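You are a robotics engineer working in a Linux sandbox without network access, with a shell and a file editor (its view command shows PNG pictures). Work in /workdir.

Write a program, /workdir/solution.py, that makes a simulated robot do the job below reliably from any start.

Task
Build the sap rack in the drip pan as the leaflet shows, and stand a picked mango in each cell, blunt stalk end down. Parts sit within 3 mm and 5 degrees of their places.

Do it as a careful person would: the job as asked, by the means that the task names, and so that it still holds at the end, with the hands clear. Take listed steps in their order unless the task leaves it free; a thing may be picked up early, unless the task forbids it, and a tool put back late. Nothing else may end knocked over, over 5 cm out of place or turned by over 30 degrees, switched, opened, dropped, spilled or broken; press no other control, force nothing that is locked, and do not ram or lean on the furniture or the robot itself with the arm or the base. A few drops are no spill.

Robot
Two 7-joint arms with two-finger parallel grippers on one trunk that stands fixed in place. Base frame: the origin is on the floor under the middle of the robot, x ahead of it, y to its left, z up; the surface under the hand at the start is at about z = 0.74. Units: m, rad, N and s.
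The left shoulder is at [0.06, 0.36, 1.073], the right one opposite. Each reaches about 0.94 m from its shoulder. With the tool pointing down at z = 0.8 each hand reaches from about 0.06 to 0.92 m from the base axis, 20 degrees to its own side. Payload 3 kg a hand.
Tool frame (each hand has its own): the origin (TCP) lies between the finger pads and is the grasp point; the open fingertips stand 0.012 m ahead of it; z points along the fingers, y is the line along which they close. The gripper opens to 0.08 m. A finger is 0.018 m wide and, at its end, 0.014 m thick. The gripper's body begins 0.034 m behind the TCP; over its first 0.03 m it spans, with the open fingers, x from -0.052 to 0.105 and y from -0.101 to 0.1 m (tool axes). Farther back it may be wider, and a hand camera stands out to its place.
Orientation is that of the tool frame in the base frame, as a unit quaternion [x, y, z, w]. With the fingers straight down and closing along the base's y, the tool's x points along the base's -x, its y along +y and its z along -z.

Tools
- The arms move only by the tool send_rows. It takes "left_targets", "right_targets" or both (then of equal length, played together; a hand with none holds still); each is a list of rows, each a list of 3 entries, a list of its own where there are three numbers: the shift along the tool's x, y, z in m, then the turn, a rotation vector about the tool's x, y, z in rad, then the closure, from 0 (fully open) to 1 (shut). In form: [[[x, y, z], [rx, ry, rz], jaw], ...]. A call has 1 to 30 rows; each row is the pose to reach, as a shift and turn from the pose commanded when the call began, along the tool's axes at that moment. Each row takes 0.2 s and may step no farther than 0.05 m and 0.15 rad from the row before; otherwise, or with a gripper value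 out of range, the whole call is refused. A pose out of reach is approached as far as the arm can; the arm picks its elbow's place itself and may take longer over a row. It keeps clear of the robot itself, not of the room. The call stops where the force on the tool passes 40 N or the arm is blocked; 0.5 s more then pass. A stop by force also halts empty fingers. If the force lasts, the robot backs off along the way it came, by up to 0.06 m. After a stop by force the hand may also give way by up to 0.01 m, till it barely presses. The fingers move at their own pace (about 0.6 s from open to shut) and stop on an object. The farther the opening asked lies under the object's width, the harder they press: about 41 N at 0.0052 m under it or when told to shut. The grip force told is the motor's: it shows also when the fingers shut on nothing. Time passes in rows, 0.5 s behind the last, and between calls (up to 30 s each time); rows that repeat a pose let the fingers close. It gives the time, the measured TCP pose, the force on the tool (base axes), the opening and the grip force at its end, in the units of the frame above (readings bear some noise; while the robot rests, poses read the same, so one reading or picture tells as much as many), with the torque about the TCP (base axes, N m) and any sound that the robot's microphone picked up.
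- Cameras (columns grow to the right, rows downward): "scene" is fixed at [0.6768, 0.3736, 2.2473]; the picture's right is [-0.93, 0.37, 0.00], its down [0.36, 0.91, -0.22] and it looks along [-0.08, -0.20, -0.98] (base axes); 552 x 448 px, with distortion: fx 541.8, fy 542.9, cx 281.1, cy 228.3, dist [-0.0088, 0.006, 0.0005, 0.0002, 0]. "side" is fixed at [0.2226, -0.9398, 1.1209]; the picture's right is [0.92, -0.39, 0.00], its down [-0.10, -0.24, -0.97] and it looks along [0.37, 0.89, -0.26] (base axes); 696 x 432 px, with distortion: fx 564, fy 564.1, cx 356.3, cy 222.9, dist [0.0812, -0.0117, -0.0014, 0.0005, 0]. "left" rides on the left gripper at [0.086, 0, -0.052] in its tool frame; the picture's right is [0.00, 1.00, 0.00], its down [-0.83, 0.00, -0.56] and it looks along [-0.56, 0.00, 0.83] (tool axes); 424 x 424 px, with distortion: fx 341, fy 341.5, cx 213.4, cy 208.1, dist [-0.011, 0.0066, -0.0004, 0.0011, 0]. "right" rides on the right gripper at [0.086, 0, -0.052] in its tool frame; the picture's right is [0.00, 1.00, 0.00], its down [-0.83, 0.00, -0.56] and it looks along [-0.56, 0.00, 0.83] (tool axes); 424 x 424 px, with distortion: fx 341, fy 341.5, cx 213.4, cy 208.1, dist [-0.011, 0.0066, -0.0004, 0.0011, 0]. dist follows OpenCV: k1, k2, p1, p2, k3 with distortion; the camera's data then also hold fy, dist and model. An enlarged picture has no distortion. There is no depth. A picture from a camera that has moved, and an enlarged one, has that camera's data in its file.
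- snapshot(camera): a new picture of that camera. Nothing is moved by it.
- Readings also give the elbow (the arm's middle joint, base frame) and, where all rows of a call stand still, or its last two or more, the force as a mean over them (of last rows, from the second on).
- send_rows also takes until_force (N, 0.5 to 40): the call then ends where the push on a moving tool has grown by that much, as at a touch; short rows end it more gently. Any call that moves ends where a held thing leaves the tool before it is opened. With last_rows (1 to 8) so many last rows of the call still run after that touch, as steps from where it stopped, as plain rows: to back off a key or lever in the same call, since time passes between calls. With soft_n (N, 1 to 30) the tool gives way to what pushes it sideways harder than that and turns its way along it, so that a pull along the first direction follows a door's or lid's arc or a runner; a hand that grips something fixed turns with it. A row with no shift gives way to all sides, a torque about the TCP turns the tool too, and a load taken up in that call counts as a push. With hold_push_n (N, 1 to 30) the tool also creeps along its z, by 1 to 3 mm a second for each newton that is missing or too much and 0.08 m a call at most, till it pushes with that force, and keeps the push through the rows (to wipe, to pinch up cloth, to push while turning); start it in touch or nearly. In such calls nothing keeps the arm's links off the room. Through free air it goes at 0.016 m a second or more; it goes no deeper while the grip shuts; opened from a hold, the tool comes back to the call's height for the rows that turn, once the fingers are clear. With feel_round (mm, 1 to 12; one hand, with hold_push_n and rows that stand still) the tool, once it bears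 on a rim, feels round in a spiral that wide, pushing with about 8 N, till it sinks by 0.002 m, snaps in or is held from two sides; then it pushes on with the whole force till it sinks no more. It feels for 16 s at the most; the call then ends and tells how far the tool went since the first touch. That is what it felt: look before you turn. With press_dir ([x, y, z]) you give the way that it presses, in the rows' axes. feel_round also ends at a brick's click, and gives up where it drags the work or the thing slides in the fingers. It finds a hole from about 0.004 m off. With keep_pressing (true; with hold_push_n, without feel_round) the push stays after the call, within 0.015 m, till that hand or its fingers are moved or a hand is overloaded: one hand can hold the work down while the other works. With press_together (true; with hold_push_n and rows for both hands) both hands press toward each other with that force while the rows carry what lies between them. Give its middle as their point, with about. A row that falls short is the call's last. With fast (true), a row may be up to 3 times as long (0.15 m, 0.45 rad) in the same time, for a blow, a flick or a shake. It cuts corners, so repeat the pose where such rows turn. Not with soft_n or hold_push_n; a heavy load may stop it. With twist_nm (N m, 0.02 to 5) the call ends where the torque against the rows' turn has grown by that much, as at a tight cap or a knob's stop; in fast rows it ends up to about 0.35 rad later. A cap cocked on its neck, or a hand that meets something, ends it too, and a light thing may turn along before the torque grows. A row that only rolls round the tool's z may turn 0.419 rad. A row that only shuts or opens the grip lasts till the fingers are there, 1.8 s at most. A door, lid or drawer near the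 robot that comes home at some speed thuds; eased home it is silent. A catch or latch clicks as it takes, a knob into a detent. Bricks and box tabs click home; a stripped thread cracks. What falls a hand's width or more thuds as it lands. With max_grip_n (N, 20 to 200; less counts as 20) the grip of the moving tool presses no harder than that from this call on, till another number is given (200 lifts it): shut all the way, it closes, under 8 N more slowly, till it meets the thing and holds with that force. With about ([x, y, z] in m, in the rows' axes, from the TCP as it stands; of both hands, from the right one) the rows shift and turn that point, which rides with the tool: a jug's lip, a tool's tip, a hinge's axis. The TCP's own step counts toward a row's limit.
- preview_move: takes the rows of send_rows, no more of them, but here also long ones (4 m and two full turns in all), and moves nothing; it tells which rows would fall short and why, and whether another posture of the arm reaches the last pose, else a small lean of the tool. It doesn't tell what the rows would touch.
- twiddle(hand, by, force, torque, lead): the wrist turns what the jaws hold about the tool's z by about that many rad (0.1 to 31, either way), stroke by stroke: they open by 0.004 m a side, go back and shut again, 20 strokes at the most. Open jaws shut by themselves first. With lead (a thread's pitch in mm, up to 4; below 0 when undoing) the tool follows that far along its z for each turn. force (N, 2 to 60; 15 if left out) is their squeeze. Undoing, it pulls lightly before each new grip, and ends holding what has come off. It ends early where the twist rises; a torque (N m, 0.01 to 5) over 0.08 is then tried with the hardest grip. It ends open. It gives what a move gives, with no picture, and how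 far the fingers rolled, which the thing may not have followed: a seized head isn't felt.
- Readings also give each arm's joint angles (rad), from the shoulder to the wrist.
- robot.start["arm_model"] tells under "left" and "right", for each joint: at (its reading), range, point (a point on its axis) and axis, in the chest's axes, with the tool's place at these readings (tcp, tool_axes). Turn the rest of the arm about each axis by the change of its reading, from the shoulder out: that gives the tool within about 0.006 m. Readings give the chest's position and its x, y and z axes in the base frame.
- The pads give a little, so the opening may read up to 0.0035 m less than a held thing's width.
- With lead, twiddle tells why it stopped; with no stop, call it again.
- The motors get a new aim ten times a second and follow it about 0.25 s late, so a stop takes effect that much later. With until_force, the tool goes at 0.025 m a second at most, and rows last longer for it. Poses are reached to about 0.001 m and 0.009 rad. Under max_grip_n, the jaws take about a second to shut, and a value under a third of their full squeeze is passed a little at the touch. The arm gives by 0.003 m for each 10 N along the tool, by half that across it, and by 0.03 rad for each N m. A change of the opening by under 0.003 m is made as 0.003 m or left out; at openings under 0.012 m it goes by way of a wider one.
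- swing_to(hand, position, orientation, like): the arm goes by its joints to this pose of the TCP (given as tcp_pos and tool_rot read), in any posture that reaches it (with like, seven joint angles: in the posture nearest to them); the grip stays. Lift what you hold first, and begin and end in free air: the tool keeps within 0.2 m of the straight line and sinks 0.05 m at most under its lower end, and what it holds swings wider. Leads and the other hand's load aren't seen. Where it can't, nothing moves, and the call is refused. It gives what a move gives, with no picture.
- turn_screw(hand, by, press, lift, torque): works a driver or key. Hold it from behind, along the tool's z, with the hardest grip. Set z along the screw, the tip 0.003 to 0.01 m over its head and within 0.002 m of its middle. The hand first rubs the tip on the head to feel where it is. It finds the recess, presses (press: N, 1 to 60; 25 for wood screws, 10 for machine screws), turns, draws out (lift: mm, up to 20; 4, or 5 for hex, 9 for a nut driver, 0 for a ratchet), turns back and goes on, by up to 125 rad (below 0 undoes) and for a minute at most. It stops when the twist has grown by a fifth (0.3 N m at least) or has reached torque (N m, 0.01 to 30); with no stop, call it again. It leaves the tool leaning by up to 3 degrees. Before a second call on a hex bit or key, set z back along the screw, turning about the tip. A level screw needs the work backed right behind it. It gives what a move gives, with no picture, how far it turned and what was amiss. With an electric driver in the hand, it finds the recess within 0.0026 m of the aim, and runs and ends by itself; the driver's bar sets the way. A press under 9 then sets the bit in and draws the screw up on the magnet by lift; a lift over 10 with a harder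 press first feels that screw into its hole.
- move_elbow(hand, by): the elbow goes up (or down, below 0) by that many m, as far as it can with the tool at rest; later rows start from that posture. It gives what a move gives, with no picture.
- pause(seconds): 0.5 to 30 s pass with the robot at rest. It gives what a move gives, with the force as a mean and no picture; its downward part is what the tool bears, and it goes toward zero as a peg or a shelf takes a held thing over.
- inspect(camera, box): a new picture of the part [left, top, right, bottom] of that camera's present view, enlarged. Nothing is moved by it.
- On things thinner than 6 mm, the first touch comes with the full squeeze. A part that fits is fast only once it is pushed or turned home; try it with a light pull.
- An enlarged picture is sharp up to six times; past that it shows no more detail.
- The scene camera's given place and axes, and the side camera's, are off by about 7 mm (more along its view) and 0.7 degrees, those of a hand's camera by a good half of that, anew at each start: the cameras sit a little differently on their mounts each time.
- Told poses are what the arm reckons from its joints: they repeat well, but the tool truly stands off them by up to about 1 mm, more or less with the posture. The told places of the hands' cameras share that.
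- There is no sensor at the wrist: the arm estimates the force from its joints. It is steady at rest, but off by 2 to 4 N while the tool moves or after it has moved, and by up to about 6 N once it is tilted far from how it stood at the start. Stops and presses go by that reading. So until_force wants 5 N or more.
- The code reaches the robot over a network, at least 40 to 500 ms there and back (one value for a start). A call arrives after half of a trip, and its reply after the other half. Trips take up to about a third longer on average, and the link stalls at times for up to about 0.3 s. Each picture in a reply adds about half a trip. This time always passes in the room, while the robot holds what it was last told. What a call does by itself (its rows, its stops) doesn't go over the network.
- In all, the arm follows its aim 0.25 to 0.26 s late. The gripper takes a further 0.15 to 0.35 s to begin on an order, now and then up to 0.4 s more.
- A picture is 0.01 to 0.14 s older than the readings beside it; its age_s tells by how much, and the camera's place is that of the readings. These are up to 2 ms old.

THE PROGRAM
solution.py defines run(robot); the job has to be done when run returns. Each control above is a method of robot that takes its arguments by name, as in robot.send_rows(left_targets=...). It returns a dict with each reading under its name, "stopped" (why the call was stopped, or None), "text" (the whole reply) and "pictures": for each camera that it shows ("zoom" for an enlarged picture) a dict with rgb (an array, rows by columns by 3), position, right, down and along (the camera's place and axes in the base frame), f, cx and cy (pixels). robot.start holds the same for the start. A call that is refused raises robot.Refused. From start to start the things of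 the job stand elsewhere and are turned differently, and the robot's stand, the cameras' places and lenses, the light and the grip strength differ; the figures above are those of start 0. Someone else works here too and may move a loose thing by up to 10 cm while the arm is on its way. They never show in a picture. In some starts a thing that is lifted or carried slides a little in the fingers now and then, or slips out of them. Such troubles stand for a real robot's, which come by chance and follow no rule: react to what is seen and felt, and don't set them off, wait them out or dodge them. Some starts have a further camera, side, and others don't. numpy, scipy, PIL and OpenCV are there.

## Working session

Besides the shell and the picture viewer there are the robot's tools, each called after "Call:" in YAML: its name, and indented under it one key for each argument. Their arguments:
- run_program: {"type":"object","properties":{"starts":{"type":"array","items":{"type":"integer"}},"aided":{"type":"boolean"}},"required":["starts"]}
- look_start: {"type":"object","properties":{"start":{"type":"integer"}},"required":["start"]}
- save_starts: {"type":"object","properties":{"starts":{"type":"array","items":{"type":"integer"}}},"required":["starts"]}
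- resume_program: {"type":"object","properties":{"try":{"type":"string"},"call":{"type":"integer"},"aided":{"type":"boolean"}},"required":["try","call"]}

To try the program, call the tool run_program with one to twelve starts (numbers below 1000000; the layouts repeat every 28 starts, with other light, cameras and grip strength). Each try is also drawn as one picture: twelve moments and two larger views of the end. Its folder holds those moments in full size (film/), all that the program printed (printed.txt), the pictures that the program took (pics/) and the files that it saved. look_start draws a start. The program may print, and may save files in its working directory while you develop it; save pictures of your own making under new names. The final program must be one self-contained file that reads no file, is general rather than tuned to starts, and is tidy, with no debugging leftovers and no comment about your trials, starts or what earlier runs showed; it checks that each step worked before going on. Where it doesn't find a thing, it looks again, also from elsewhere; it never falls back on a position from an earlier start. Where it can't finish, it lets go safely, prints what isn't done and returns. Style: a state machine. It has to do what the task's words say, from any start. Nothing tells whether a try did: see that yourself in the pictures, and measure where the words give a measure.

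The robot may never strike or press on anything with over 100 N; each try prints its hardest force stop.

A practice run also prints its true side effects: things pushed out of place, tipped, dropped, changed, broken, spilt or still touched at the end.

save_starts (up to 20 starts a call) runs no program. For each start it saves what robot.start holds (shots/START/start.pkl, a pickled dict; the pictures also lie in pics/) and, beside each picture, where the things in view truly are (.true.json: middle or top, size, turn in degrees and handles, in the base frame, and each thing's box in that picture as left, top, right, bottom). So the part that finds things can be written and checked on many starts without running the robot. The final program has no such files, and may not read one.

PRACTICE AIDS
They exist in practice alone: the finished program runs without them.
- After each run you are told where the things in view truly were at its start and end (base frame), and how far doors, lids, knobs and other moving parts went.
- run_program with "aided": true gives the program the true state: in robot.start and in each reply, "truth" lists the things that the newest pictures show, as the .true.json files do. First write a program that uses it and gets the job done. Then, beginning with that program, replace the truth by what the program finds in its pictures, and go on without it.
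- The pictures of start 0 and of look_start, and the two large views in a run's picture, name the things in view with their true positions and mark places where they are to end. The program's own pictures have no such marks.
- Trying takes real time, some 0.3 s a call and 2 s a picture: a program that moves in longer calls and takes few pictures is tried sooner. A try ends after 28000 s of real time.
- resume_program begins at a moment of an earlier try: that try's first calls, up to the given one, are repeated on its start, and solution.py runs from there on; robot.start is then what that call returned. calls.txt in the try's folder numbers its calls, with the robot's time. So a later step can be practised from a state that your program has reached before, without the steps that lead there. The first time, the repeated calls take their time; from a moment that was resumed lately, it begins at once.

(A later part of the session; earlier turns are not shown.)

```bash
cd /workdir; cat src/d_arm.py src/e_room.py
```

```text
# ---------------------------------------------------------------- arms

class Chain:
    """An arm's kinematics, for many postures at once."""
    EASY = np.array([0, 0.2, 0, 2.0, 0, 0.9, -0.785])
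    STRAIN = np.array([0.3, 0.3, 1.0, 0.1, 0.3, 0.1, 0.05])
    SEEDS = np.array([[swivel, 0.3, 0, 2.0, wrist, 0.9, roll] for roll in (-2.9, -0.8, 1.3)
                      for swivel, wrist in ((0, 0), (0.6, -1.2), (0.6, 1.2))])

    def __init__(self, model, chest):
        self.home = np.array(model["at"])
        self.low, self.high = np.array(model["range"]).T
        self.low[3] = 0.55      # at a straighter elbow the arm has no reach to spare
        self.axes, self.points = unit(np.array(model["axis"])), np.array(model["point"]) + chest
        self.tool = pose(Rotation.from_matrix(np.array(model["tool_axes"]).T).as_matrix(),
                         np.array(model["tcp"]) + chest)

    def forward(self, joints):
        """Tool poses, and the joints' axes and places."""
        frames = np.tile(np.eye(4), (len(joints), 1, 1))
        axes, points = [], []
        for axis, point, angle in zip(self.axes, self.points, (joints - self.home).T):
            axes.append(frames[:, :3, :3] @ axis)
            points.append(frames[:, :3, :3] @ point + frames[:, :3, 3])
            skew, angle = np.cross(np.eye(3), axis), angle[:, None, None]
            frames[:, :3, :3] @= np.eye(3) + np.sin(angle) * skew + (1 - np.cos(angle)) * (skew @ skew)
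            frames[:, :3, 3] = points[-1] - frames[:, :3, :3] @ point
        return frames @ self.tool, np.stack(axes, axis=1), np.stack(points, axis=1)

    def follow(self, targets, joints, steps=12, ease=0.0):
        """Postures that reach the targets from those given, and their costs (inf: out of reach)."""
        for step in range(steps + 1):
            tools, axes, points = self.forward(joints)
            twist = Rotation.from_matrix(targets[:, :3, :3] @ tools[:, :3, :3].transpose(0, 2, 1))
            error = np.c_[targets[:, :3, 3] - tools[:, :3, 3], 0.3 * twist.as_rotvec()]
            if step == steps:
                break
            slopes = np.concatenate([np.cross(axes, tools[:, None, :3, 3] - points), 0.3 * axes], axis=2)
            drift = self.STRAIN * (self.EASY - joints) + 3 * (
                np.maximum(self.low + 0.4 - joints, 0) - np.maximum(joints - self.high + 0.4, 0))
            drift *= ease * (step < steps - 6)
            rest = error - (drift[:, None] @ slopes)[:, 0]
            change = drift + (slopes @ np.linalg.solve(
                slopes.transpose(0, 2, 1) @ slopes + 3e-4 * np.eye(6), rest[..., None]))[..., 0]
            change /= np.maximum(1, abs(change).max(axis=1, keepdims=True) / 0.4)
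            joints = np.clip(joints + change, self.low, self.high)
        room = np.minimum(joints - self.low, self.high - joints).min(axis=1)
        wrung, wrist_straight = abs(joints[:, 0]) - 1.5, 0.25 - joints[:, 5]
        cost = ((self.STRAIN * (joints - self.EASY) ** 2).sum(axis=1)
                + (15, 4, 4) @ np.maximum([0.35 - room, wrung, wrist_straight], 0))
        return joints, np.where((np.linalg.norm(error, axis=1) < MM) & (room > 0.15), cost, np.inf)

    def solve(self, targets):
        """The easiest posture for each target, and its cost."""
        count, rows = len(self.SEEDS), np.arange(len(targets))
        joints, cost = self.follow(np.repeat(targets, count, axis=0),
                                   np.tile(self.SEEDS, (len(targets), 1)), steps=30, ease=0.3)
        best = rows * count + cost.reshape(-1, count).argmin(axis=1)
        return joints[best], cost[best]


def hand_balls(opening, side):
    """Centres and radii of balls that fill the hand and the wrist, in the tool frame."""
    half = opening / MM / 2
    rows = [(0, y, z, 20.5) for y in np.linspace(-85, 85, 13) for z in (-53, -70, -88)]
    rows += [(x, y, -41, 7) for x in (-11, 11) for y in np.linspace(-91, 91, 15)]
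    rows += [(-44, y, z, 10) for y in (-9, 9) for z in (-52, -72)]
    rows += [(92, y, -63, 19.5) for y in (-3, 3)] + [(x, 0, 0.4 * x - 105, 7) for x in (35, 50, 65)]
    rows += [(0, 0, z, 46) for z in (-140, -175, -210, -245)]
    rows += [(-45, 45 * side, -130, 34), (-62, 62 * side, -125, 31),
             (0, -70 * side, -120, 18), (0, -95 * side, -105, 18)]
    for finger in (-1, 1):
        rows += [(x, finger * (half + 7.5), z, 7.5) for x in (-3.5, 3.5) for z in (4.5, -3)]
        rows += [(0, finger * (half + 14), -13, 9), (0, finger * (half + 18), -25, 9.5)]
    return np.array(rows) * MM


def distances(centres, radii, slabs, floor=TABLE):
    """For each set of balls, the least distance to the table and the slabs."""
    least = (centres[..., 2] - radii).min(axis=-1) - floor
    for frame, half, rounding in slabs:
        outside = abs(apply(inverse(frame), centres)) - half
        apart = np.linalg.norm(np.maximum(outside, 0), axis=-1) + np.minimum(outside.max(axis=-1), 0)
        least = np.minimum(least, (apart - radii).min(axis=-1) - rounding)
    return least


class Setback(Exception):
    """A step did not work out."""


class NoWay(Setback):
    """A move could not even begin."""


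class Arm:
    """One arm with its gripper and camera. `link` holds the robot and its latest readings."""
    MOUNT = shift(0.086, 0, -0.052) @ turn(y=-34.2 * DEG) @ turn(z=90 * DEG)
    WIDE, HALF_OPEN = 0.08, 0.05

    def __init__(self, link, name):
        self.link, self.name = link, name
        self.side = 1 if name == "left" else -1
        start = link.robot.start
        self.chain = Chain(start["arm_model"][name], np.array(start["chest position"]))
        self.shoulder = self.chain.points[1]
        self.lens = start["pictures"][name]
        self.mount, self.cast = self.MOUNT, np.zeros(2)
        self.closure = 0.0
        self.riders = []
        self.grudges = []
        self.rest = self.chain.solve((shift(0.3, self.side * 0.58, TABLE + 0.44) @ POINT_DOWN)[None])[0][0]
        self.parked = self.bulk(self.rest)

    @property
    def other(self):
        return next(arm for arm in self.link.arms if arm is not self)

    def read(self, key):
        return np.array(self.link.readings[f"{self.name}_{key}"])

    @property
    def pose(self):
        return pose(Rotation.from_quat(self.read("tool_rot")).as_matrix(), self.read("tcp_pos"))

    @property
    def joints(self):
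        return self.read("joint angles")

    @property
    def opening(self):
        return float(self.read("gripper_width"))

    @property
    def squeeze(self):
        return float(self.read("grip_force"))

    def links(self, joints):
        """Centres and radii of balls that fill the forearm, for each posture."""
        _, axes, points = self.chain.forward(joints)
        elbow, wrist, hinge = points[:, 3], points[:, 5], axes[:, 5]
        centres = [elbow + (wrist - elbow) * f for f in np.linspace(0, 0.8, 6)]
        centres += [wrist - self.side * hinge * across - (wrist - elbow) * back
                    for across, back in ((0, 0), (0.07, 0), (0.07, 0.2), (0.05, 0.4))]
        return np.stack(centres, axis=1), np.array([0.075] * 3 + [0.06] * 3 + [0.058] * 4)

    def balls(self, joints, opening, load=()):
        """The same for the forearm, the hand and its load."""
        tools, (links, radii) = self.chain.forward(joints)[0], self.links(joints)
        carried = np.concatenate([hand_balls(opening, self.side), np.reshape(load, (-1, 4))])
        centres = np.einsum("nij,kj->nki", tools[:, :3, :3], carried[:, :3]) + tools[:, None, :3, 3]
        return np.concatenate([centres, links], axis=1), np.r_[carried[:, 3], radii]

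    def bulk(self, joints):
        """Balls round the arm in a posture, wide enough for the robot to let the other arm near them."""
        (tool,), _, (points,) = self.chain.forward(joints[None])
        elbow, wrist = points[3], points[5]
        return [ball(*point / MM, radius) for point, radius in (
            (self.shoulder, 205), (self.shoulder - 0.2 * UP, 150), (elbow, 150), ((elbow + wrist) / 2, 130),
            (wrist, 130), (apply(tool, (0, 0, -0.06)), 130))]

    def reluctance(self, postures):
        """A cost for postures like those that have led to trouble; half of it if only the wrist differs."""
        return sum(cost / 2 * (abs(postures - joints)[:, :count].max(axis=1) < 0.3)
                   for joints, cost in self.grudges for count in (4, 7))

    def reaches(self, tool):
        return np.isfinite(self.chain.follow(tool[None], self.joints[None])[1][0])

    def load(self):
        return [(*apply(body.frame, row[:3]), row[3]) for body in self.riders for row in body.kind.balls]

    def send(self, steps, **options):
        """Send shifts and turns as rows. Gives why they were stopped, or None."""
        rows = [[list(map(float, step[:3])), list(map(float, step[3:])), self.closure] for step in steps]
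        return self.link.call("send_rows", **{f"{self.name}_targets": rows}, **options)["stopped"]

    def line(self, target, step=0.025, **options):
        """Move the tool straight to the target. Gives why it was stopped, or None."""
        while True:
            way = to_vector(inverse(self.pose) @ target)
            count = int(max(np.linalg.norm(way[:3]) / step, np.linalg.norm(way[3:]) / 0.1)) + 1
            stopped = self.send([way * i / count for i in range(1, min(count, 30) + 1)], **options)
            if stopped or count <= 30:
                return stopped

    def glide(self, target, step=0.025, **options):
        """Move straight through free air. A stop that leaves no force behind was noise in the reading."""
        force = self.read("force")
        for _ in range(3):
            stopped = self.line(target, step, **options)
            if gap(self.pose, target)[0] < 3 * MM:
                return
            if stopped and np.linalg.norm(self.read("force") - force) > 5:
                break
        raise Setback(f"the {self.name} hand did not get to its goal: {stopped or 'it fell short'}")

    def settle(self, target):
        """Take up what is left of the way to a near target."""
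        for _ in range(3):
            distance, angle = gap(self.pose, target)
            if distance < 0.35 * MM and angle < 0.2 * DEG:
                break
            self.glide(target, 0.01)

    def swing(self, joints, halvings=2):
        """Go to a posture by the joints; in shorter legs if the robot finds no way."""
        tool = self.chain.forward(joints[None])[0][0]
        try:
            reply = self.link.call("swing_to", hand=self.name, position=tool[:3, 3].tolist(),
                                   orientation=Rotation.from_matrix(tool[:3, :3]).as_quat().tolist(),
                                   like=joints.tolist())
        except NoWay:
            if not halvings or abs(joints - self.joints).max() < 0.2:
                raise
            self.swing((self.joints + joints) / 2, halvings - 1)
            self.swing(joints, halvings - 1)
            return
        if reply["stopped"]:
            raise Setback(f"the {self.name} arm was stopped: {reply['stopped']}")

    def set_opening(self, width, **options):
        self.closure = float(np.clip(1 - width / self.WIDE, 0, 1))
        self.send(np.zeros((2, 6)), **options)

    def close_gently(self, width):
        """Take a soft thing with about 10 N. The fingers close in one go: a bare touch can make them snatch."""
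        self.set_opening(width - 6.1 * MM, max_grip_n=20)
        self.tighten()

    def tighten(self):
        """Make a gentle grip that is too loose a little firmer, by the least steps that the gripper makes."""
        for _ in range(3):
            if self.squeeze < 6.5:
                self.set_opening(self.WIDE * (1 - self.closure) - (3.1 + (self.squeeze < 1.5)) * MM)

    def holds(self, kind):
        """Whether the fingers press on a thing as thick as this."""
        return self.squeeze > 1.5 and abs(self.opening - kind.thickness) < 0.2 * kind.thickness + 1.5 * MM

    def aim(self, rotation, point, distance):
        """The tool pose with this orientation whose camera sees the point clear of the fingers."""
        seen_at = apply(self.mount, unit(np.array([0, -0.1, 1])) * distance)
        return pose(rotation[:3, :3], point - rotation[:3, :3] @ seen_at)

    def look(self, points=None, margin=0.012):
        """A picture of the whole view, or enlarged on the points."""
        size = np.array(self.lens["rgb"].shape[1::-1])
        low, high = np.zeros(2), size
        if points is not None:
            local = apply(inverse(self.pose @ self.mount), points)
            depth = np.maximum(local[:, 2:], 0.03)
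            pixels = local[:, :2] / depth * self.lens["f"] + (self.lens["cx"], self.lens["cy"])
            border = margin * self.lens["f"] / depth
            low, high = np.clip((pixels - border).min(0), 0, size), np.clip((pixels + border).max(0), 0, size)
        half = max((high - low).max(), size.max() / 5) / 2
        middle = np.clip((low + high) / 2, half, size - half)
        box = [int(round(v)) for v in (*(middle - half), *(middle + half))]
        reply = self.link.call("inspect", camera=self.name, box=box)
        return View(next(iter(reply["pictures"].values())), self)


class Link:
    """The robot and its latest readings."""

    def __init__(self, robot):
        self.robot, self.readings = robot, robot.start
        self.arms = [Arm(self, "right"), Arm(self, "left")]

    def call(self, control, **arguments):
        try:
            reply = getattr(self.robot, control)(**arguments)
        except self.robot.Refused as refusal:
            raise NoWay(f"{control} was refused: {refusal}") from refusal
        if "left_tcp_pos" in reply:
            self.readings = reply
        if "left the tool" in (reply.get("stopped") or ""):
            raise Setback("a thing has slipped out of the fingers")
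        return reply


# ---------------------------------------------------------------- planning

HOVER = 0.13
AWKWARD = 7.0       # costs of plans
NO_WAY = 50.0


@dataclass
class Grip:
    """The tool's pose in a thing's frame, how wide the thing is there, and the fingers' play round it."""
    frame: np.ndarray
    width: float
    play: float
    cost: float = 0.0


@dataclass
class Goal:
    """Where a thing is to go: a pose on a base (None: the table), and which seat of the rack that is."""
    base: Body
    frame: np.ndarray
    seat: int = None
    cost: float = 0.0

    @property
    def pose(self):
        return self.frame if self.base is None else self.base.pose @ self.frame


@dataclass
class Plan:
    """An arm takes a thing by a grip and brings it to a goal."""
    arm: Arm
    body: Body
    grip: Grip
    goal: Goal
    over_thing: np.ndarray      # the postures above the two ends
    over_goal: np.ndarray
    cost: float


def mango_grip(x, lean, flip, under, yaw=0, roll=0):
    frame = (shift(x * MM) @ turn(z=5 * DEG) @ turn(x=under) @ turn(z=yaw * DEG) @ turn(x=roll * DEG)
< truncated lines 325-328 >
...hift(y=(between.min() + between.max()) / 2), np.ptp(between), 12 * MM,
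                abs(yaw) / 8 + abs(roll) / 6)


@cache
def grips(kind, slanted=False):
    """The ways to hold a sort of thing. Slanted grips only serve to move it aside."""
    halves = (0, np.pi)
    if kind is ROD:     # the higher grips are for one that lies on the table
        return [Grip(turn(y=lean * DEG) @ shift(z=height) @ POINT_DOWN @ turn(z=flip), kind.thickness, 10 * MM,
                     abs(lean) / 8 + (height - kind.grip_height) / MM)
                for lean, height, flip in product(span(24, 12), (kind.grip_height, 6.6 * MM), halves)]
    if kind is not MANGO:
        stances = [(0, 0), (0, 12), (0, 24)]
        if slanted:
            stances += [(x, lean) for x in (20, 44) for lean in (12, 24, 36, 48, 60)]
        return [Grip(shift(side * x * MM, 0, kind.grip_height) @ turn(y=side * lean * DEG) @ POINT_DOWN
                     @ turn(z=flip), kind.thickness, 10 * MM, min(lean / 8, 2 + lean / 24))
                for (x, lean), side, flip in product(stances, (-1, 1), halves) if lean or side > 0]
    if slanted:
        return [mango_grip(*way) for way in product(
            (0, -16, -26), (-20, 0, 20, 38), halves, halves, span(33, 11), (0, -10, 10, -18, 18))]
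    stances = ((48, np.pi), (38, np.pi), (26, np.pi), (10, np.pi), (20, 0), (5, 0))
    return [replace(mango_grip(x, lean, flip, under), cost=cost)
            for (x, cost), (lean, flip), under in product(((-15, 0), (-19, 1.5)), stances, halves)]


class Room:
    """The things on the table, and the ways of the arms among them."""

    def __init__(self, arms, bodies=()):
        self.arms, self.bodies = arms, list(bodies)

    def all(self, kind):
        return [body for body in self.bodies if body.kind is kind]

    @property
    def pan(self):
        return self.all(PAN)[0]

    def add(self, body):
        self.bodies.append(body)
        if body.base:
            body.base.riders.append(body)

    def forget(self, body):
        body.rebase(None)
        self.bodies.remove(body)

    def missing(self, kind):
        return len(self.all(kind)) < len(kind.seats)

    def loose(self, kind):
        return [body for body in self.all(kind) if body.seat is None]

    def free_seats(self, kind):
        taken = [body.seat for body in self.all(kind)]
        return [seat for seat in range(len(kind.seats)) if seat not in taken]

    def steps_left(self):
        return [kind for kind in LEAFLET_ORDER if self.free_seats(kind)]

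    def locked(self, kind):
        """Whether parts of a later step are in, so that those of this kind can no longer be moved."""
        return any(body.seat is not None for later in LEAFLET_ORDER[LEAFLET_ORDER.index(kind) + 1:-1]
                   for body in self.all(later))

    def seat_goals(self, kind, seats):
        """The ways round that a thing can sit. A mango set across the one diagonal of its cell slumps."""
        return [Goal(self.pan, spun(kind.seats[seat], angle * DEG), seat, 2 * ramp(abs(angle % 180 - 135), 35, 10))
                for seat in seats for angle in range(0, 360, 15 if kind is MANGO else 180)]

    def empty_slots(self, kind):
        """The stores and the frames in them that could take a part of this kind."""
        return [(store, frame) for store in self.bodies if kind in dict(STORES.get(store.kind, ()))
                for meant, frame in STORES[store.kind] if (meant is ROD) == (kind is ROD)
                and all(abs(frame[1, 3] - other.frame[1, 3]) > PITCH / 2 for other in store.riders)]

    def slabs(self, without=None, on=None):
        """The bulk of what is on the table, or of an arm's load."""
        bodies = on.riders if on else [body for body in self.bodies if body.base not in self.arms]
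        return [(body.pose @ frame, half, rounding) for body in bodies if body is not without
                for frame, half, rounding in body.kind.slabs]

    def rate(self, arm, tools, openings, slabs):
        """The cost of coming straight down to each tool pose (inf: no way), and the posture above it."""
        tools, shut = np.array(tools), hand_balls(0, arm.side)
        balls = shut + np.multiply.outer(openings, hand_balls(1, arm.side) - shut)
        centres = np.einsum("nij,nkj->nki", tools[:, :3, :3], balls[..., :3]) + tools[:, None, :3, 3]
        wrists = tools[:, :3, 3] - 0.21 * tools[:, :3, 2]
        usable = np.linalg.norm(wrists - arm.shoulder, axis=1) < 0.83
        room = np.full(len(tools), 0.02)
        for rise in (0, 0.012, 0.025, 0.04, 0.06):
            room[usable] = np.minimum(room[usable], distances(centres[usable] + rise * UP, shut[:, 3], slabs))
            usable &= room > 0.5 * MM
        costs, postures = np.full(len(tools), np.inf), np.zeros((len(tools), 7))
        if usable.any():
            low, low_cost = arm.chain.solve(tools[usable])
            high, high_cost = arm.chain.follow(shift(z=HOVER) @ tools[usable], low)
            apart = np.min([distances(*arm.links(low), slabs),
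                            distances(*arm.balls(low, arm.WIDE), arm.other.parked, floor=0),
                            distances(*arm.balls(high, arm.WIDE), arm.other.parked)], axis=0)
            costs[usable] = (np.maximum(low_cost, high_cost) + arm.reluctance(high)
                             + 6 * ramp(room[usable], 6 * MM, 0) ** 2
                             + np.where(apart > 0.01, 4 * ramp(apart, 0.05, 0.01), np.inf))
            postures[usable] = high
        return costs, postures

    def plan(self, body, goals):
        """The easiest way to bring the thing to one of the goals, or None."""
        if not goals:
            return None
        slabs, best = self.slabs(without=body), None
        held = isinstance(body.base, Arm)
        if held:
            ways = [Grip(inverse(body.frame), body.base.opening, 10 * MM)]
        else:
            ways = grips(body.kind, slanted=goals[0].seat is None)
        for arm in [body.base] if held else self.arms:
            costs, over_thing = np.zeros(1), [None]
            if not held:
                costs, over_thing = self.rate(arm, [body.pose @ way.frame for way in ways],
                                              [way.width + way.play for way in ways], slabs)
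            costs += [way.cost for way in ways]
            pairs = [(i, goal) for i in np.argsort(costs)[:16] if np.isfinite(costs[i]) for goal in goals]
            if not pairs:
                continue
            totals, over_goal = self.rate(arm, [goal.pose @ ways[i].frame for i, goal in pairs],
                                          [ways[i].width + 7 * MM for i, _ in pairs], slabs)
            totals += [costs[i] + goal.cost for i, goal in pairs]
            k = totals.argmin()
            if totals[k] < (best.cost if best else np.inf):
                i, goal = pairs[k]
                best = Plan(arm, body, ways[i], goal, over_thing[i], over_goal[k], totals[k])
        return best

    def foreseen(self, kind, filled=()):
        """The room once the steps before this kind's are done and these of its seats are filled."""
        later = Room(self.arms, [b for b in self.bodies if b.kind not in LEAFLET_ORDER or b.seat is not None])
        for earlier in LEAFLET_ORDER[:LEAFLET_ORDER.index(kind)]:
            later.bodies += [Body(earlier, earlier.seats[seat], self.pan) for seat in self.free_seats(earlier)]
        later.bodies += [Body(kind, kind.seats[seat], self.pan) for seat in filled]
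        return later

    def cost_to_seat(self, body, seats, filled=()):
        plan = self.foreseen(body.kind, filled).plan(body, self.seat_goals(body.kind, seats))
        return plan.cost if plan else NO_WAY

    def next_move(self, kind):
        """Plan to fill the next seat from one end of the rack, with a thing that the later seats can spare."""
        loose, free = self.loose(kind), self.free_seats(kind)
        first = ([body for body in loose if body.base in self.arms]
                 or [body for body in loose if body.base is self.pan] or loose)
        options = []
        for seats in [free, free[::-1]][:len(free)]:
            plans = [self.plan(body, self.seat_goals(kind, seats[:1])) if body in first else None for body in loose]
            costs = [[plan.cost if plan else NO_WAY * (1 if body in first else 10)
                      for body, plan in zip(loose, plans)]]
            costs += [[min(self.cost_to_seat(body, [seats[i]], seats[:i]), 2 * AWKWARD) for body in loose]
                      for i in range(1, len(loose))]
            rows, columns = linear_sum_assignment(costs)
            options.append((np.array(costs)[rows, columns].sum(), loose[columns[0]], plans[columns[0]], seats[:1]))
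        _, body, plan, seats = min(options, key=lambda option: option[0])
        if plan is None:
            return next(filter(None, (self.detour(other, seats) for other in [body] + first)), None)
        return plan.cost > AWKWARD and self.detour(body, seats, plan.cost) or plan

    def spare_places(self, body):
        """The empty slots of its store or, for a mango, free spots on the table; the best come first."""
        if body.kind is not MANGO:
            return [Goal(store, spun(frame, angle)) for store, frame in self.empty_slots(body.kind)
                    for angle in (0, np.pi)]
        back = self.all(LEAFLET)[0].pose[0, 3]
        spots = grid(back - np.arange(0.16, 0.5, 0.08), self.pan.pose[1, 3] + span(0.48, 0.08), [TABLE + 0.05])
        room = distances(spots[:, None], 0, self.slabs(without=body), floor=0)
        merit = np.minimum(room, 0.14) - 0.1 * np.linalg.norm(spots - body.pose[:3, 3], axis=1)
        return [Goal(None, lying_mango(x, y, np.arctan2(y - arm.shoulder[1], x), self.side_down(body)))
                for x, y, _ in spots[[i for i in np.argsort(-merit) if room[i] > 0.09][:15]] for arm in self.arms]

    @staticmethod
    def side_down(mango):
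        """Whether the mango lies, or lay, on its other side."""
        return (mango.frame[2, 2] > 0) if isinstance(mango.base, Arm) else (mango.pose[2, 2] < 0)

    def detour(self, body, seats, least=NO_WAY):
        """Plan to put a thing down at a place from where it gets to one of the seats at less than this cost."""
        best = None
        for goal in self.spare_places(body):
            plan = self.plan(body, [goal])
            onward = plan and self.cost_to_seat(Body(body.kind, goal.pose), seats)
            if plan and plan.cost + onward < least:
                best, least = plan, plan.cost + onward
                if onward < AWKWARD / 2:
                    break
        return best

    def route(self, arm, posture):
        """The postures by which the arm gets to this one, over whatever stands in the way."""
        slabs, load, chain = self.slabs() + self.slabs(on=arm.other), arm.load(), arm.chain

        def room(start, end):
            return distances(*arm.balls(np.linspace(start, end, 40), arm.opening, load), slabs).min()

        ends = np.array([arm.joints, posture])
        least = min(0.034, *(room(end, end) for end in ends)) - 4 * MM
        for wanted, (rise, back) in product((0.06, least) if load else (least,),
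                                            ((0, 0), (0.06, 0), (0.12, 0.04), (0.2, 0.1), (0.3, 0.2))):
            up, over = ends if not rise else np.clip(
                chain.follow(shift(-back, 0, rise) @ chain.forward(ends)[0], ends)[0],
                chain.low + 0.15, chain.high - 0.15)
            legs = [(a, b, needed) for a, b, needed in ((ends[0], up, least), (up, over, wanted), (over, posture, least))
                    if abs(b - a).max() > 0.02]
            if all(room(a, b) > needed for a, b, needed in legs):
                return [stop for a, b, _ in legs for stop in np.linspace(a, b, int(abs(b - a).max() / 1.5) + 2)[1:]]
        raise NoWay(f"the {arm.name} arm has no clear way")

    def travel(self, arm, posture):
        try:
            for stop in self.route(arm, posture):
                arm.swing(stop)
        except Setback:
            arm.grudges.append((posture, 2 * AWKWARD))
            raise

    def visit(self, arm, tools, costs=0.0, obstacles=()):
        """Take the arm to the easiest of the tool poses. Gives whether any could be reached."""
        postures, strain = arm.chain.solve(np.array(tools))
        balls = arm.balls(postures, arm.opening, arm.load())
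        room = np.minimum(distances(*balls, self.slabs() + self.slabs(on=arm.other)),
                          distances(*balls, arm.other.bulk(arm.other.joints) + list(obstacles)))
        costs = (costs + strain + 0.2 * abs(postures - arm.joints).max(axis=1)
                 + np.where(room > 0.03, 2 * ramp(room, 0.08, 0.03), np.inf))
        for _ in range(3):
            best = (costs + arm.reluctance(postures)).argmin()
            if not np.isfinite(costs[best]):
                break
            try:
                self.travel(arm, postures[best])
                return True
            except NoWay:
                costs[best] = np.inf
        return False

    def watch(self, holder, point):
        """Bring the other camera to where it sees the holder's load from the side, down to this point."""
        arm, tools, costs = holder.other, [], []
        lowered = holder.chain.follow((shift(z=-HOVER) @ holder.pose)[None], holder.joints[None])[0][0]
        centres, radii = holder.links(np.array([holder.joints, lowered]))
        for bearing, dip, roll in product(range(0, 360, 15), (15, 30, 45), range(0, 360, 90)):
            camera = turn(z=bearing * DEG) @ turn(x=-(90 + dip) * DEG) @ turn(z=roll * DEG)
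            squareness = abs(camera[:3, 2] @ holder.pose[:3, 1])
            tool = arm.aim(camera @ inverse(arm.mount), point + HOVER / 3 * UP, 0.38)
            sight = np.linspace(point + HOVER / 2 * UP, (tool @ arm.mount)[:3, 3], 8)
            if squareness > 0.45 and (np.linalg.norm(sight[:, None, None] - centres, axis=-1) > radii + 0.04).all():
                tools.append(tool)
                costs.append(8 * (1 - squareness))
        arm.set_opening(arm.WIDE)
        return bool(tools) and self.visit(arm, tools, np.array(costs), holder.bulk(lowered))

    def overlook(self, arm, body, side=0):
        """Bring the camera over a long thing, or to one side of it, so that it lies across the picture."""
        tools, costs = [], []
        for roll, lean in product((-120, -90, -60, 60, 90, 120), (30, 20, 10) if side else (0,)):
            sway = -side * lean * DEG - np.sign(roll) * 28 * DEG * abs(side)
            rotation = turn(z=heading(body.pose)) @ turn(x=sway) @ turn(z=roll * DEG) @ POINT_DOWN
            tools.append(arm.aim(rotation, body.pose[:3, 3] + 0.06 * UP, 0.34 if side else 0.3))
            costs.append(-lean / 10)
        return self.visit(arm, tools, np.array(costs))

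    def park(self, arm):
        if gap(arm.pose, arm.chain.forward(arm.rest[None])[0][0])[0] > 0.01:
            self.travel(arm, arm.rest)
```

```bash
cd /workdir; cat src/b_shapes.py
```

```text
# ---------------------------------------------------------------- drawings of the parts

class Shape:
    """Points on the edges of a one-coloured thing, and the blocks that hide what is behind it.

    A sample is a point, the edge's direction and the normals on both its sides. One
    without a direction lies on a smooth surface and shows only on the outline. The `inner`
    samples have the thing's own colour on both sides, however it is seen.
    """

    def __init__(self, colour, samples, blocks=(), inner=()):
        self.outer = np.arange(len(samples) + len(inner)) < len(samples)
        samples = np.array([*samples, *inner], float).reshape(-1, 4, 3)
        self.colour = colour
        self.points, self.along = samples[:, 0] * MM, samples[:, 1]
        self.normals = samples[:, 2:]
        self.smooth = ~self.along.any(axis=1)
        self.blocks = np.array(blocks, float).reshape(-1, 3, 2) * MM

    def facing(self, eye):
        """Points, directions, outward normals and outline flags of the edges turned to the eye."""
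        sight = unit(eye - self.points)
        front = np.einsum("nkj,nj->nk", self.normals, sight) > 0
        outline = front[:, 0] != front[:, 1]
        keep = outline | (front[:, 0] & ~self.smooth)
        outward = self.normals[keep].sum(axis=1)
        along = np.where(self.smooth[keep, None], unit(np.cross(outward, sight[keep])),
                         self.along[keep])
        return self.points[keep], along, outward, (outline & self.outer)[keep]


def edge(start, end, first, second):
    start, end = np.array(start, float), np.array(end, float)
    count = int(np.clip(round(np.linalg.norm(end - start) / 2.5), 1, 50))
    return [(start + (end - start) * (i + 0.5) / count, unit(end - start), first, second)
            for i in range(count)]


def prism(profile, near, far):
    """Edge samples of an anticlockwise x-z profile drawn out along y."""
    corners = np.array(profile, float)
    sides = unit(np.roll(corners, -1, axis=0) - corners)
    normals = [(dz, 0, -dx) for dx, dz in sides]
    samples = []
    for i, ((x, z), (x2, z2)) in enumerate(zip(corners, np.roll(corners, -1, axis=0))):
        samples += edge((x, near, z), (x2, near, z2), normals[i], (0, -1, 0))
        samples += edge((x, far, z), (x2, far, z2), normals[i], (0, 1, 0))
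        if sides[i - 1, 0] * sides[i, 1] > sides[i - 1, 1] * sides[i, 0]:
            samples += edge((x, near, z), (x, far, z), normals[i], normals[i - 1])
    return samples


def block_edges(x0, x1, y0, y1, z0, z1):
    return prism([(x0, z0), (x1, z0), (x1, z1), (x0, z1)], y0, y1)


def lathe(stations, radii, centres=0.0, flatness=1.0, around=32):
    """Smooth samples of a body of elliptic sections along x."""
    angle = np.linspace(0, 2 * np.pi, around, endpoint=False)
    stations, radii, centres = (np.broadcast_to(v, np.shape(stations))[:, None]
                                for v in (stations, radii, centres))
    skin = np.stack([stations + 0 * angle, centres + radii * np.cos(angle),
                     flatness * radii * np.sin(angle)], axis=-1)
    normal = unit(np.cross(np.roll(skin, -1, 1) - np.roll(skin, 1, 1), np.gradient(skin, axis=0)))
    pairs = [(skin, np.roll(skin, 1, 1), normal, np.roll(normal, 1, 1)),
             (skin[1:], skin[:-1], normal[1:], normal[:-1])]
    return [sample for a, b, first, second in pairs
            for sample in np.stack([(a + b) / 2, 0 * a, first, second], axis=2).reshape(-1, 4, 3)]


def slotted(colour, half, height, top=(), bottom=()):
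    """A 5 mm plate with chamfered slots (place, width, depth); the origin is under its middle."""
    profile, cuts = [(-half, 0)], []
    for x, width, depth in sorted(bottom):
        a, b = x - width / 2, x + width / 2
        profile += [(a - 2, 0), (a, 2), (a, depth), (b, depth), (b, 2), (b + 2, 0)]
        cuts.append((a, b, depth, height))
    profile += [(half, 0), (half, height)]
    for x, width, depth in sorted(top, reverse=True):
        a, b, foot = x - width / 2, x + width / 2, height - depth
        profile += [(b + 2, height), (b, height - 2), (b, foot),
                    (a, foot), (a, height - 2), (a - 2, height)]
        cuts.append((a, b, 0, foot))
    profile.append((-half, height))
    blocks, x = [], -half
    for a, b, z0, z1 in sorted(cuts):
        blocks += [(x, a, -2.5, 2.5, 0, height), (a, b, -2.5, 2.5, z0, z1)]
        x = b
    blocks.append((x, half, -2.5, 2.5, 0, height))
    return Shape(colour, prism(profile, -2.5, 2.5), blocks)


def rod_shape():
    samples = lathe(np.linspace(-140, 140, 57), 3.85, around=24)
    for side in (-1, 1):
        samples += lathe(np.array([143.5, 145.5])[::side] * side, 7, around=24)
        for x, face in ((142.5, -1), (146.5, 1)):
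            for angle in np.linspace(0, 2 * np.pi, 36, endpoint=False):
                c, s = np.cos(angle), np.sin(angle)
                samples.append(((side * x, 7 * c, 7 * s), (0, -s, c), (0, c, s), (side * face, 0, 0)))
    return Shape("steel", samples, [(-146, 146, -2.9, 2.9, -2.9, 2.9),
                                   (-146.5, -142.5, -5, 5, -5, 5), (142.5, 146.5, -5, 5, -5, 5)])


def mango_shape(squash=1.0):
    """A mango; its x points to the stalk, and a grip squashes it along y."""
    widths = [0, 6.1, 12.1, 17.6, 22.1, 25.4, 27.3, 28.1, 27.3, 24.0, 17.8, 9.5, 0]
    angle = np.linspace(0.04, np.pi - 0.04, 48)
    stations = -59.1 * np.cos(angle)
    radii = CubicSpline(np.linspace(0, np.pi, len(widths)), widths)(angle)
    centres = np.polyval([-1.62, 2.19, -6.03, 0, 1.5], stations / 55)
    return Shape("green", lathe(stations, squash * radii, squash * centres, 0.862 / squash, around=40),
                 [(-48, 52, -14, 6, -8, 8), (-28, 42, -17, 17, -13, 13), (-8, 28, -22, 24, -9, 9),
                  (-8, 28, -10, 12, -20, 20)])


def pan_shapes():
    samples, blocks = [], []
    for x in (-138, 138):
        samples += prism([(x + 2.9, 3), (x + 10, 3), (x + 10, 26), (x + 4.9, 26), (x + 2.9, 24)], -53, 53)
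        samples += prism([(x - 10, 3), (x - 2.9, 3), (x - 2.9, 24), (x - 4.9, 26), (x - 10, 26)], -53, 53)
        stops = [(x - 10, x + 10, 53, 58.7, 3, 21.5), (x - 10, x + 10, -58.7, -53, 3, 21.5)]
        samples += [sample for stop in stops for sample in block_edges(*stop)]
        blocks += stops + [(x + 2.9, x + 10, -53, 53, 3, 26), (x - 10, x - 2.9, -53, 53, 3, 26)]
    tops = [sample for sample in samples if sample[0][2] > 8]
    outside = [abs(abs(x) - 138) > 9.9 or abs(y) > 58.6 for (x, y, _), *_ in tops]
    sockets = Shape("dark", [sample for sample, outer in zip(tops, outside) if outer], blocks,
                    [sample for sample, outer in zip(tops, outside) if not outer])
    rim, inner_rim, walls = [], [], []
    for side in (-1, 1):
        for out, along, far, half in (((side, 0, 0), (0, 1, 0), 164.7, 65.8), ((0, side, 0), (1, 0, 0), 65.8, 164.7)):
            out, along = np.array(out), np.array(along)
            ends = np.array([far * out + end * half * along + 16 * UP for end in (-1, 1)])
            rim += edge(*ends, 9 * UP, out - 9 * UP)
            inner_rim += edge(*ends - 2.4 * out, UP, -out)
            walls.append(np.sort([ends[0], ends[1] - 2.4 * out - 16 * UP], axis=0).T)
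    return [sockets, Shape("grey", rim, walls, inner_rim)]


def finger_shape(opening):
    """The black pads as the hand's camera sees them, in the tool frame."""
    to_camera = np.array([1, 0, -0.6])
    samples, blocks = [], []
    for side in (-1, 1):
        y = opening / MM / 2
        for start, end, outward in (((8.7, 8.5, 9.18), (8.55, 2.2, 9.16), (1, 0, 1)),
                                    ((-8, 6.6, -6.5), (-8, 1.2, -6.5), (-1, 0, -1)),
                                    ((8.7, 9.47, 7), (8.67, 9.38, -4), (0, 1, 0))):
            a, b = ((np.add(p, (0, y, 0))) * (1, side, 1) for p in (start, end))
            samples += [(a + (b - a) * f, unit(b - a), 9 * to_camera,
                         np.multiply(outward, (1, side, 1)) - 9 * to_camera)
                        for f in np.linspace(0, 1, 12)]
        blocks += [(-9.5, 9.5, *sorted((side * y, side * (y + 15.5))), -7.5, 11.5),
                   (-11, 11, *sorted((side * (y + 7), side * (y + 27))), -36, -7)]
    return Shape("dark", samples), Shape("dark", [], blocks)


HAND_BLOCKS = np.array([(-21, 21, -102, 102, -107, -33), (-54, -19, -18, 18, -82, -43),
                        (19, 112, -18, 18, -97, -45), (-46, 46, -46, 46, -290, -105)]).reshape(-1, 3, 2) * MM


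def slab(x0, x1, y0, y1, z0, z1, frame=np.eye(4), rounding=0.0):
    """An obstacle: the frame of its middle, its half sizes and a radius all round."""
    low, high = np.array([x0, y0, z0]) * MM, np.array([x1, y1, z1]) * MM
    return frame @ shift(*(low + high) / 2), (high - low) / 2, rounding * MM


def ball(x, y, z, radius):
    return slab(x, x, y, y, z, z, rounding=radius)


@dataclass(eq=False)
class Kind:
    """What is known of a sort of thing, in its own frame."""
    name: str
    pieces: list                # (shape, pose) for the cameras
    slabs: list                 # its bulk, for keeping clear of it
    seats: list = ()            # its places in the pan's frame
    entry: float = 0.0          # the height over its seat at which it first meets the rack
    way_in: list = ()           # the poses, from its seat, by which it gets there, if not straight down
    grip_height: float = 0.0    # where the fingers take it
    thickness: float = 5 * MM

    @property
    def corners(self):
        return np.concatenate([apply(frame, grid(*[(-h - radius, h + radius) for h in half]))
                               for frame, half, radius in self.slabs])

    @property
    def balls(self):
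        """Centres and radii of balls that fill it."""
        rows = []
        for frame, half, radius in self.slabs:
            steps = [np.linspace(-h, h, int(2 * h / 0.025) + 2) if h > 0.008 else [0] for h in half]
            rows += [(*p, radius + half.min()) for p in apply(frame, grid(*steps))]
        return np.array(rows)


def whole(*shapes):
    return [(shape, np.eye(4)) for shape in shapes]


def tipped(aside, height, angle):
    """An end plate on one corner. Its groove leaves it hardly any play, so that corner feels for the end first."""
    return shift((52 + aside) * MM, 0, height * MM) @ turn(y=angle * DEG) @ shift(-52 * MM)


FLOOR = 5 * MM
RACK_TOP = FLOOR + 95 * MM
CELL = 69 * MM
LEAFLET_LEAN = turn(x=-36 * DEG)

PLATE = Kind("end plate",
             whole(slotted("pale", 52, 95, top=[(-34.5, 6, 18), (-17, 9, 60), (17, 9, 60), (34.5, 6, 18)])),
             [slab(-52, 52, -2.5, 2.5, 0, 95)],
             [level(x * CELL, 0, FLOOR, 90 * DEG) for x in (-2, 2)],
             entry=23 * MM, grip_height=84 * MM,
             way_in=[tipped(-2.5, 26, 4), tipped(-2.5, 12.5, 4), tipped(1.2, 12.5, 4), tipped(1.2, 12.5, 0)])
ROD = Kind("bearer rod", whole(rod_shape()), [slab(-142.5, 142.5, 0, 0, 0, 0, rounding=4)],
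           [shift(0, y * MM, FLOOR + 39 * MM) for y in (-17, 17)],
           entry=62 * MM, grip_height=2.5 * MM, thickness=8 * MM)
RAIL = Kind("side rail",
            whole(slotted("blue", 152, 36, top=[(x, 6, 18) for x in (-69, 0, 69)],
                          bottom=[(-138, 6, 18), (138, 6, 18)])),
            [slab(-152, 152, -2.5, 2.5, 0, 36)],
            [shift(0, y * CELL, RACK_TOP - 36 * MM) for y in (-0.5, 0.5)],
            entry=36 * MM, grip_height=28 * MM)
DIVIDER = Kind("cell divider", whole(slotted("orange", 52, 36, bottom=[(-34.5, 6, 18), (34.5, 6, 18)])),
               [slab(-52, 52, -2.5, 2.5, 0, 36)],
               [level(x * CELL, 0, RACK_TOP - 36 * MM, 90 * DEG) for x in (-1, 0, 1)],
               entry=36 * MM, grip_height=28 * MM)
MANGO = Kind("mango", whole(mango_shape()),
             [ball(-46, -5, 0, 13.5), ball(-31, -1, 0, 20), ball(-12, 1, 0, 24.5),
              ball(10, 1.5, 0, 27), ball(31, 0, 0, 26)],
             [shift(x * CELL, 0, FLOOR + 98.5 * MM) @ turn(y=90 * DEG) for x in (-1.5, -0.5, 0.5, 1.5)],
             entry=62 * MM, thickness=51.8 * MM)
GRIPPED_MANGO = replace(MANGO, pieces=whole(mango_shape(squash=0.955)))
PAN = Kind("drip pan", whole(*pan_shapes()),
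           [slab(-165, 165, -66, 66, 0, 16), slab(128, 148, -59, 59, 0, 26), slab(-148, -128, -59, 59, 0, 26)])
STAND = Kind("plate stand", [], [slab(-35, 35, -105, 105, 0, 8), slab(-28, -12, -105, 105, 0, 20),
                                 slab(12, 28, -105, 105, 0, 20)])
REST = Kind("rail rest", [], [slab(-116, -100, -82, 82, 0, 22), slab(100, 116, -82, 82, 0, 22),
                              slab(-116, 116, -11, 11, 0, 8)])
LEAFLET = Kind("leaflet",
               [(Shape("pale", [s for s in block_edges(-210, 210, 0, 1, 0, 328) if s[0][2] < 120]),
                 LEAFLET_LEAN)],
               [slab(-210, 210, 0, 200, 0, 328, LEAFLET_LEAN, 3), slab(-1500, 1500, 215, 500, 0, 1500)])

PITCH = 42 * MM
STORES = {STAND: [(kind, shift(0, (i - 2) * PITCH, 8 * MM))
                  for i, kind in enumerate([PLATE] * 2 + [DIVIDER] * 3)],
          REST: [(kind, shift(0, (i - 1.5) * PITCH, 21 * MM if kind is ROD else 8 * MM))
                 for i, kind in enumerate([ROD] * 2 + [RAIL] * 2)]}
FIXTURES = [PAN, STAND, REST, LEAFLET]
LEAFLET_ORDER = [PLATE, ROD, RAIL, DIVIDER, MANGO]


def lying_mango(x, y, yaw, flipped):
    return level(x, y, TABLE + 23.5 * MM, yaw) @ turn(y=-6.2 * DEG) @ turn(x=np.pi * flipped)


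def laid_down(frame):
    """The pose at rest on the table of a mango that was about at this one."""
    return lying_mango(*frame[:2, 3], heading(frame), frame[2, 2] < 0)


class Body:
    """A thing in the room. Its frame is its pose on its base: a body, an arm or none.

    `seat` is the number of its place in the rack, once it has been seen to sit there.
    """

    def __init__(self, kind, frame, base=None):
        self.kind, self.frame, self.base = kind, frame, base
        self.riders = []
        self.seat = None

    def rebase(self, base):
        place = self.pose
        if self.base is not None:
            self.base.riders.remove(self)
        self.base = base
        if base is not None:
            base.riders.append(self)
        self.pose = place

    @property
    def pose(self):
        return self.frame if self.base is None else self.base.pose @ self.frame

    @pose.setter
    def pose(self, place):
        self.frame = place if self.base is None else inverse(self.base.pose) @ place

    def pieces(self, without=()):
        """Its shapes and those of the bodies that ride on it, in its own frame."""
        return self.kind.pieces + [(shape, rider.frame @ local) for rider in self.riders
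                                   if rider not in without for shape, local in rider.kind.pieces]

    @property
    def corners(self):
        return np.concatenate([apply(body.pose, body.kind.corners) for body in [self] + self.riders])
```

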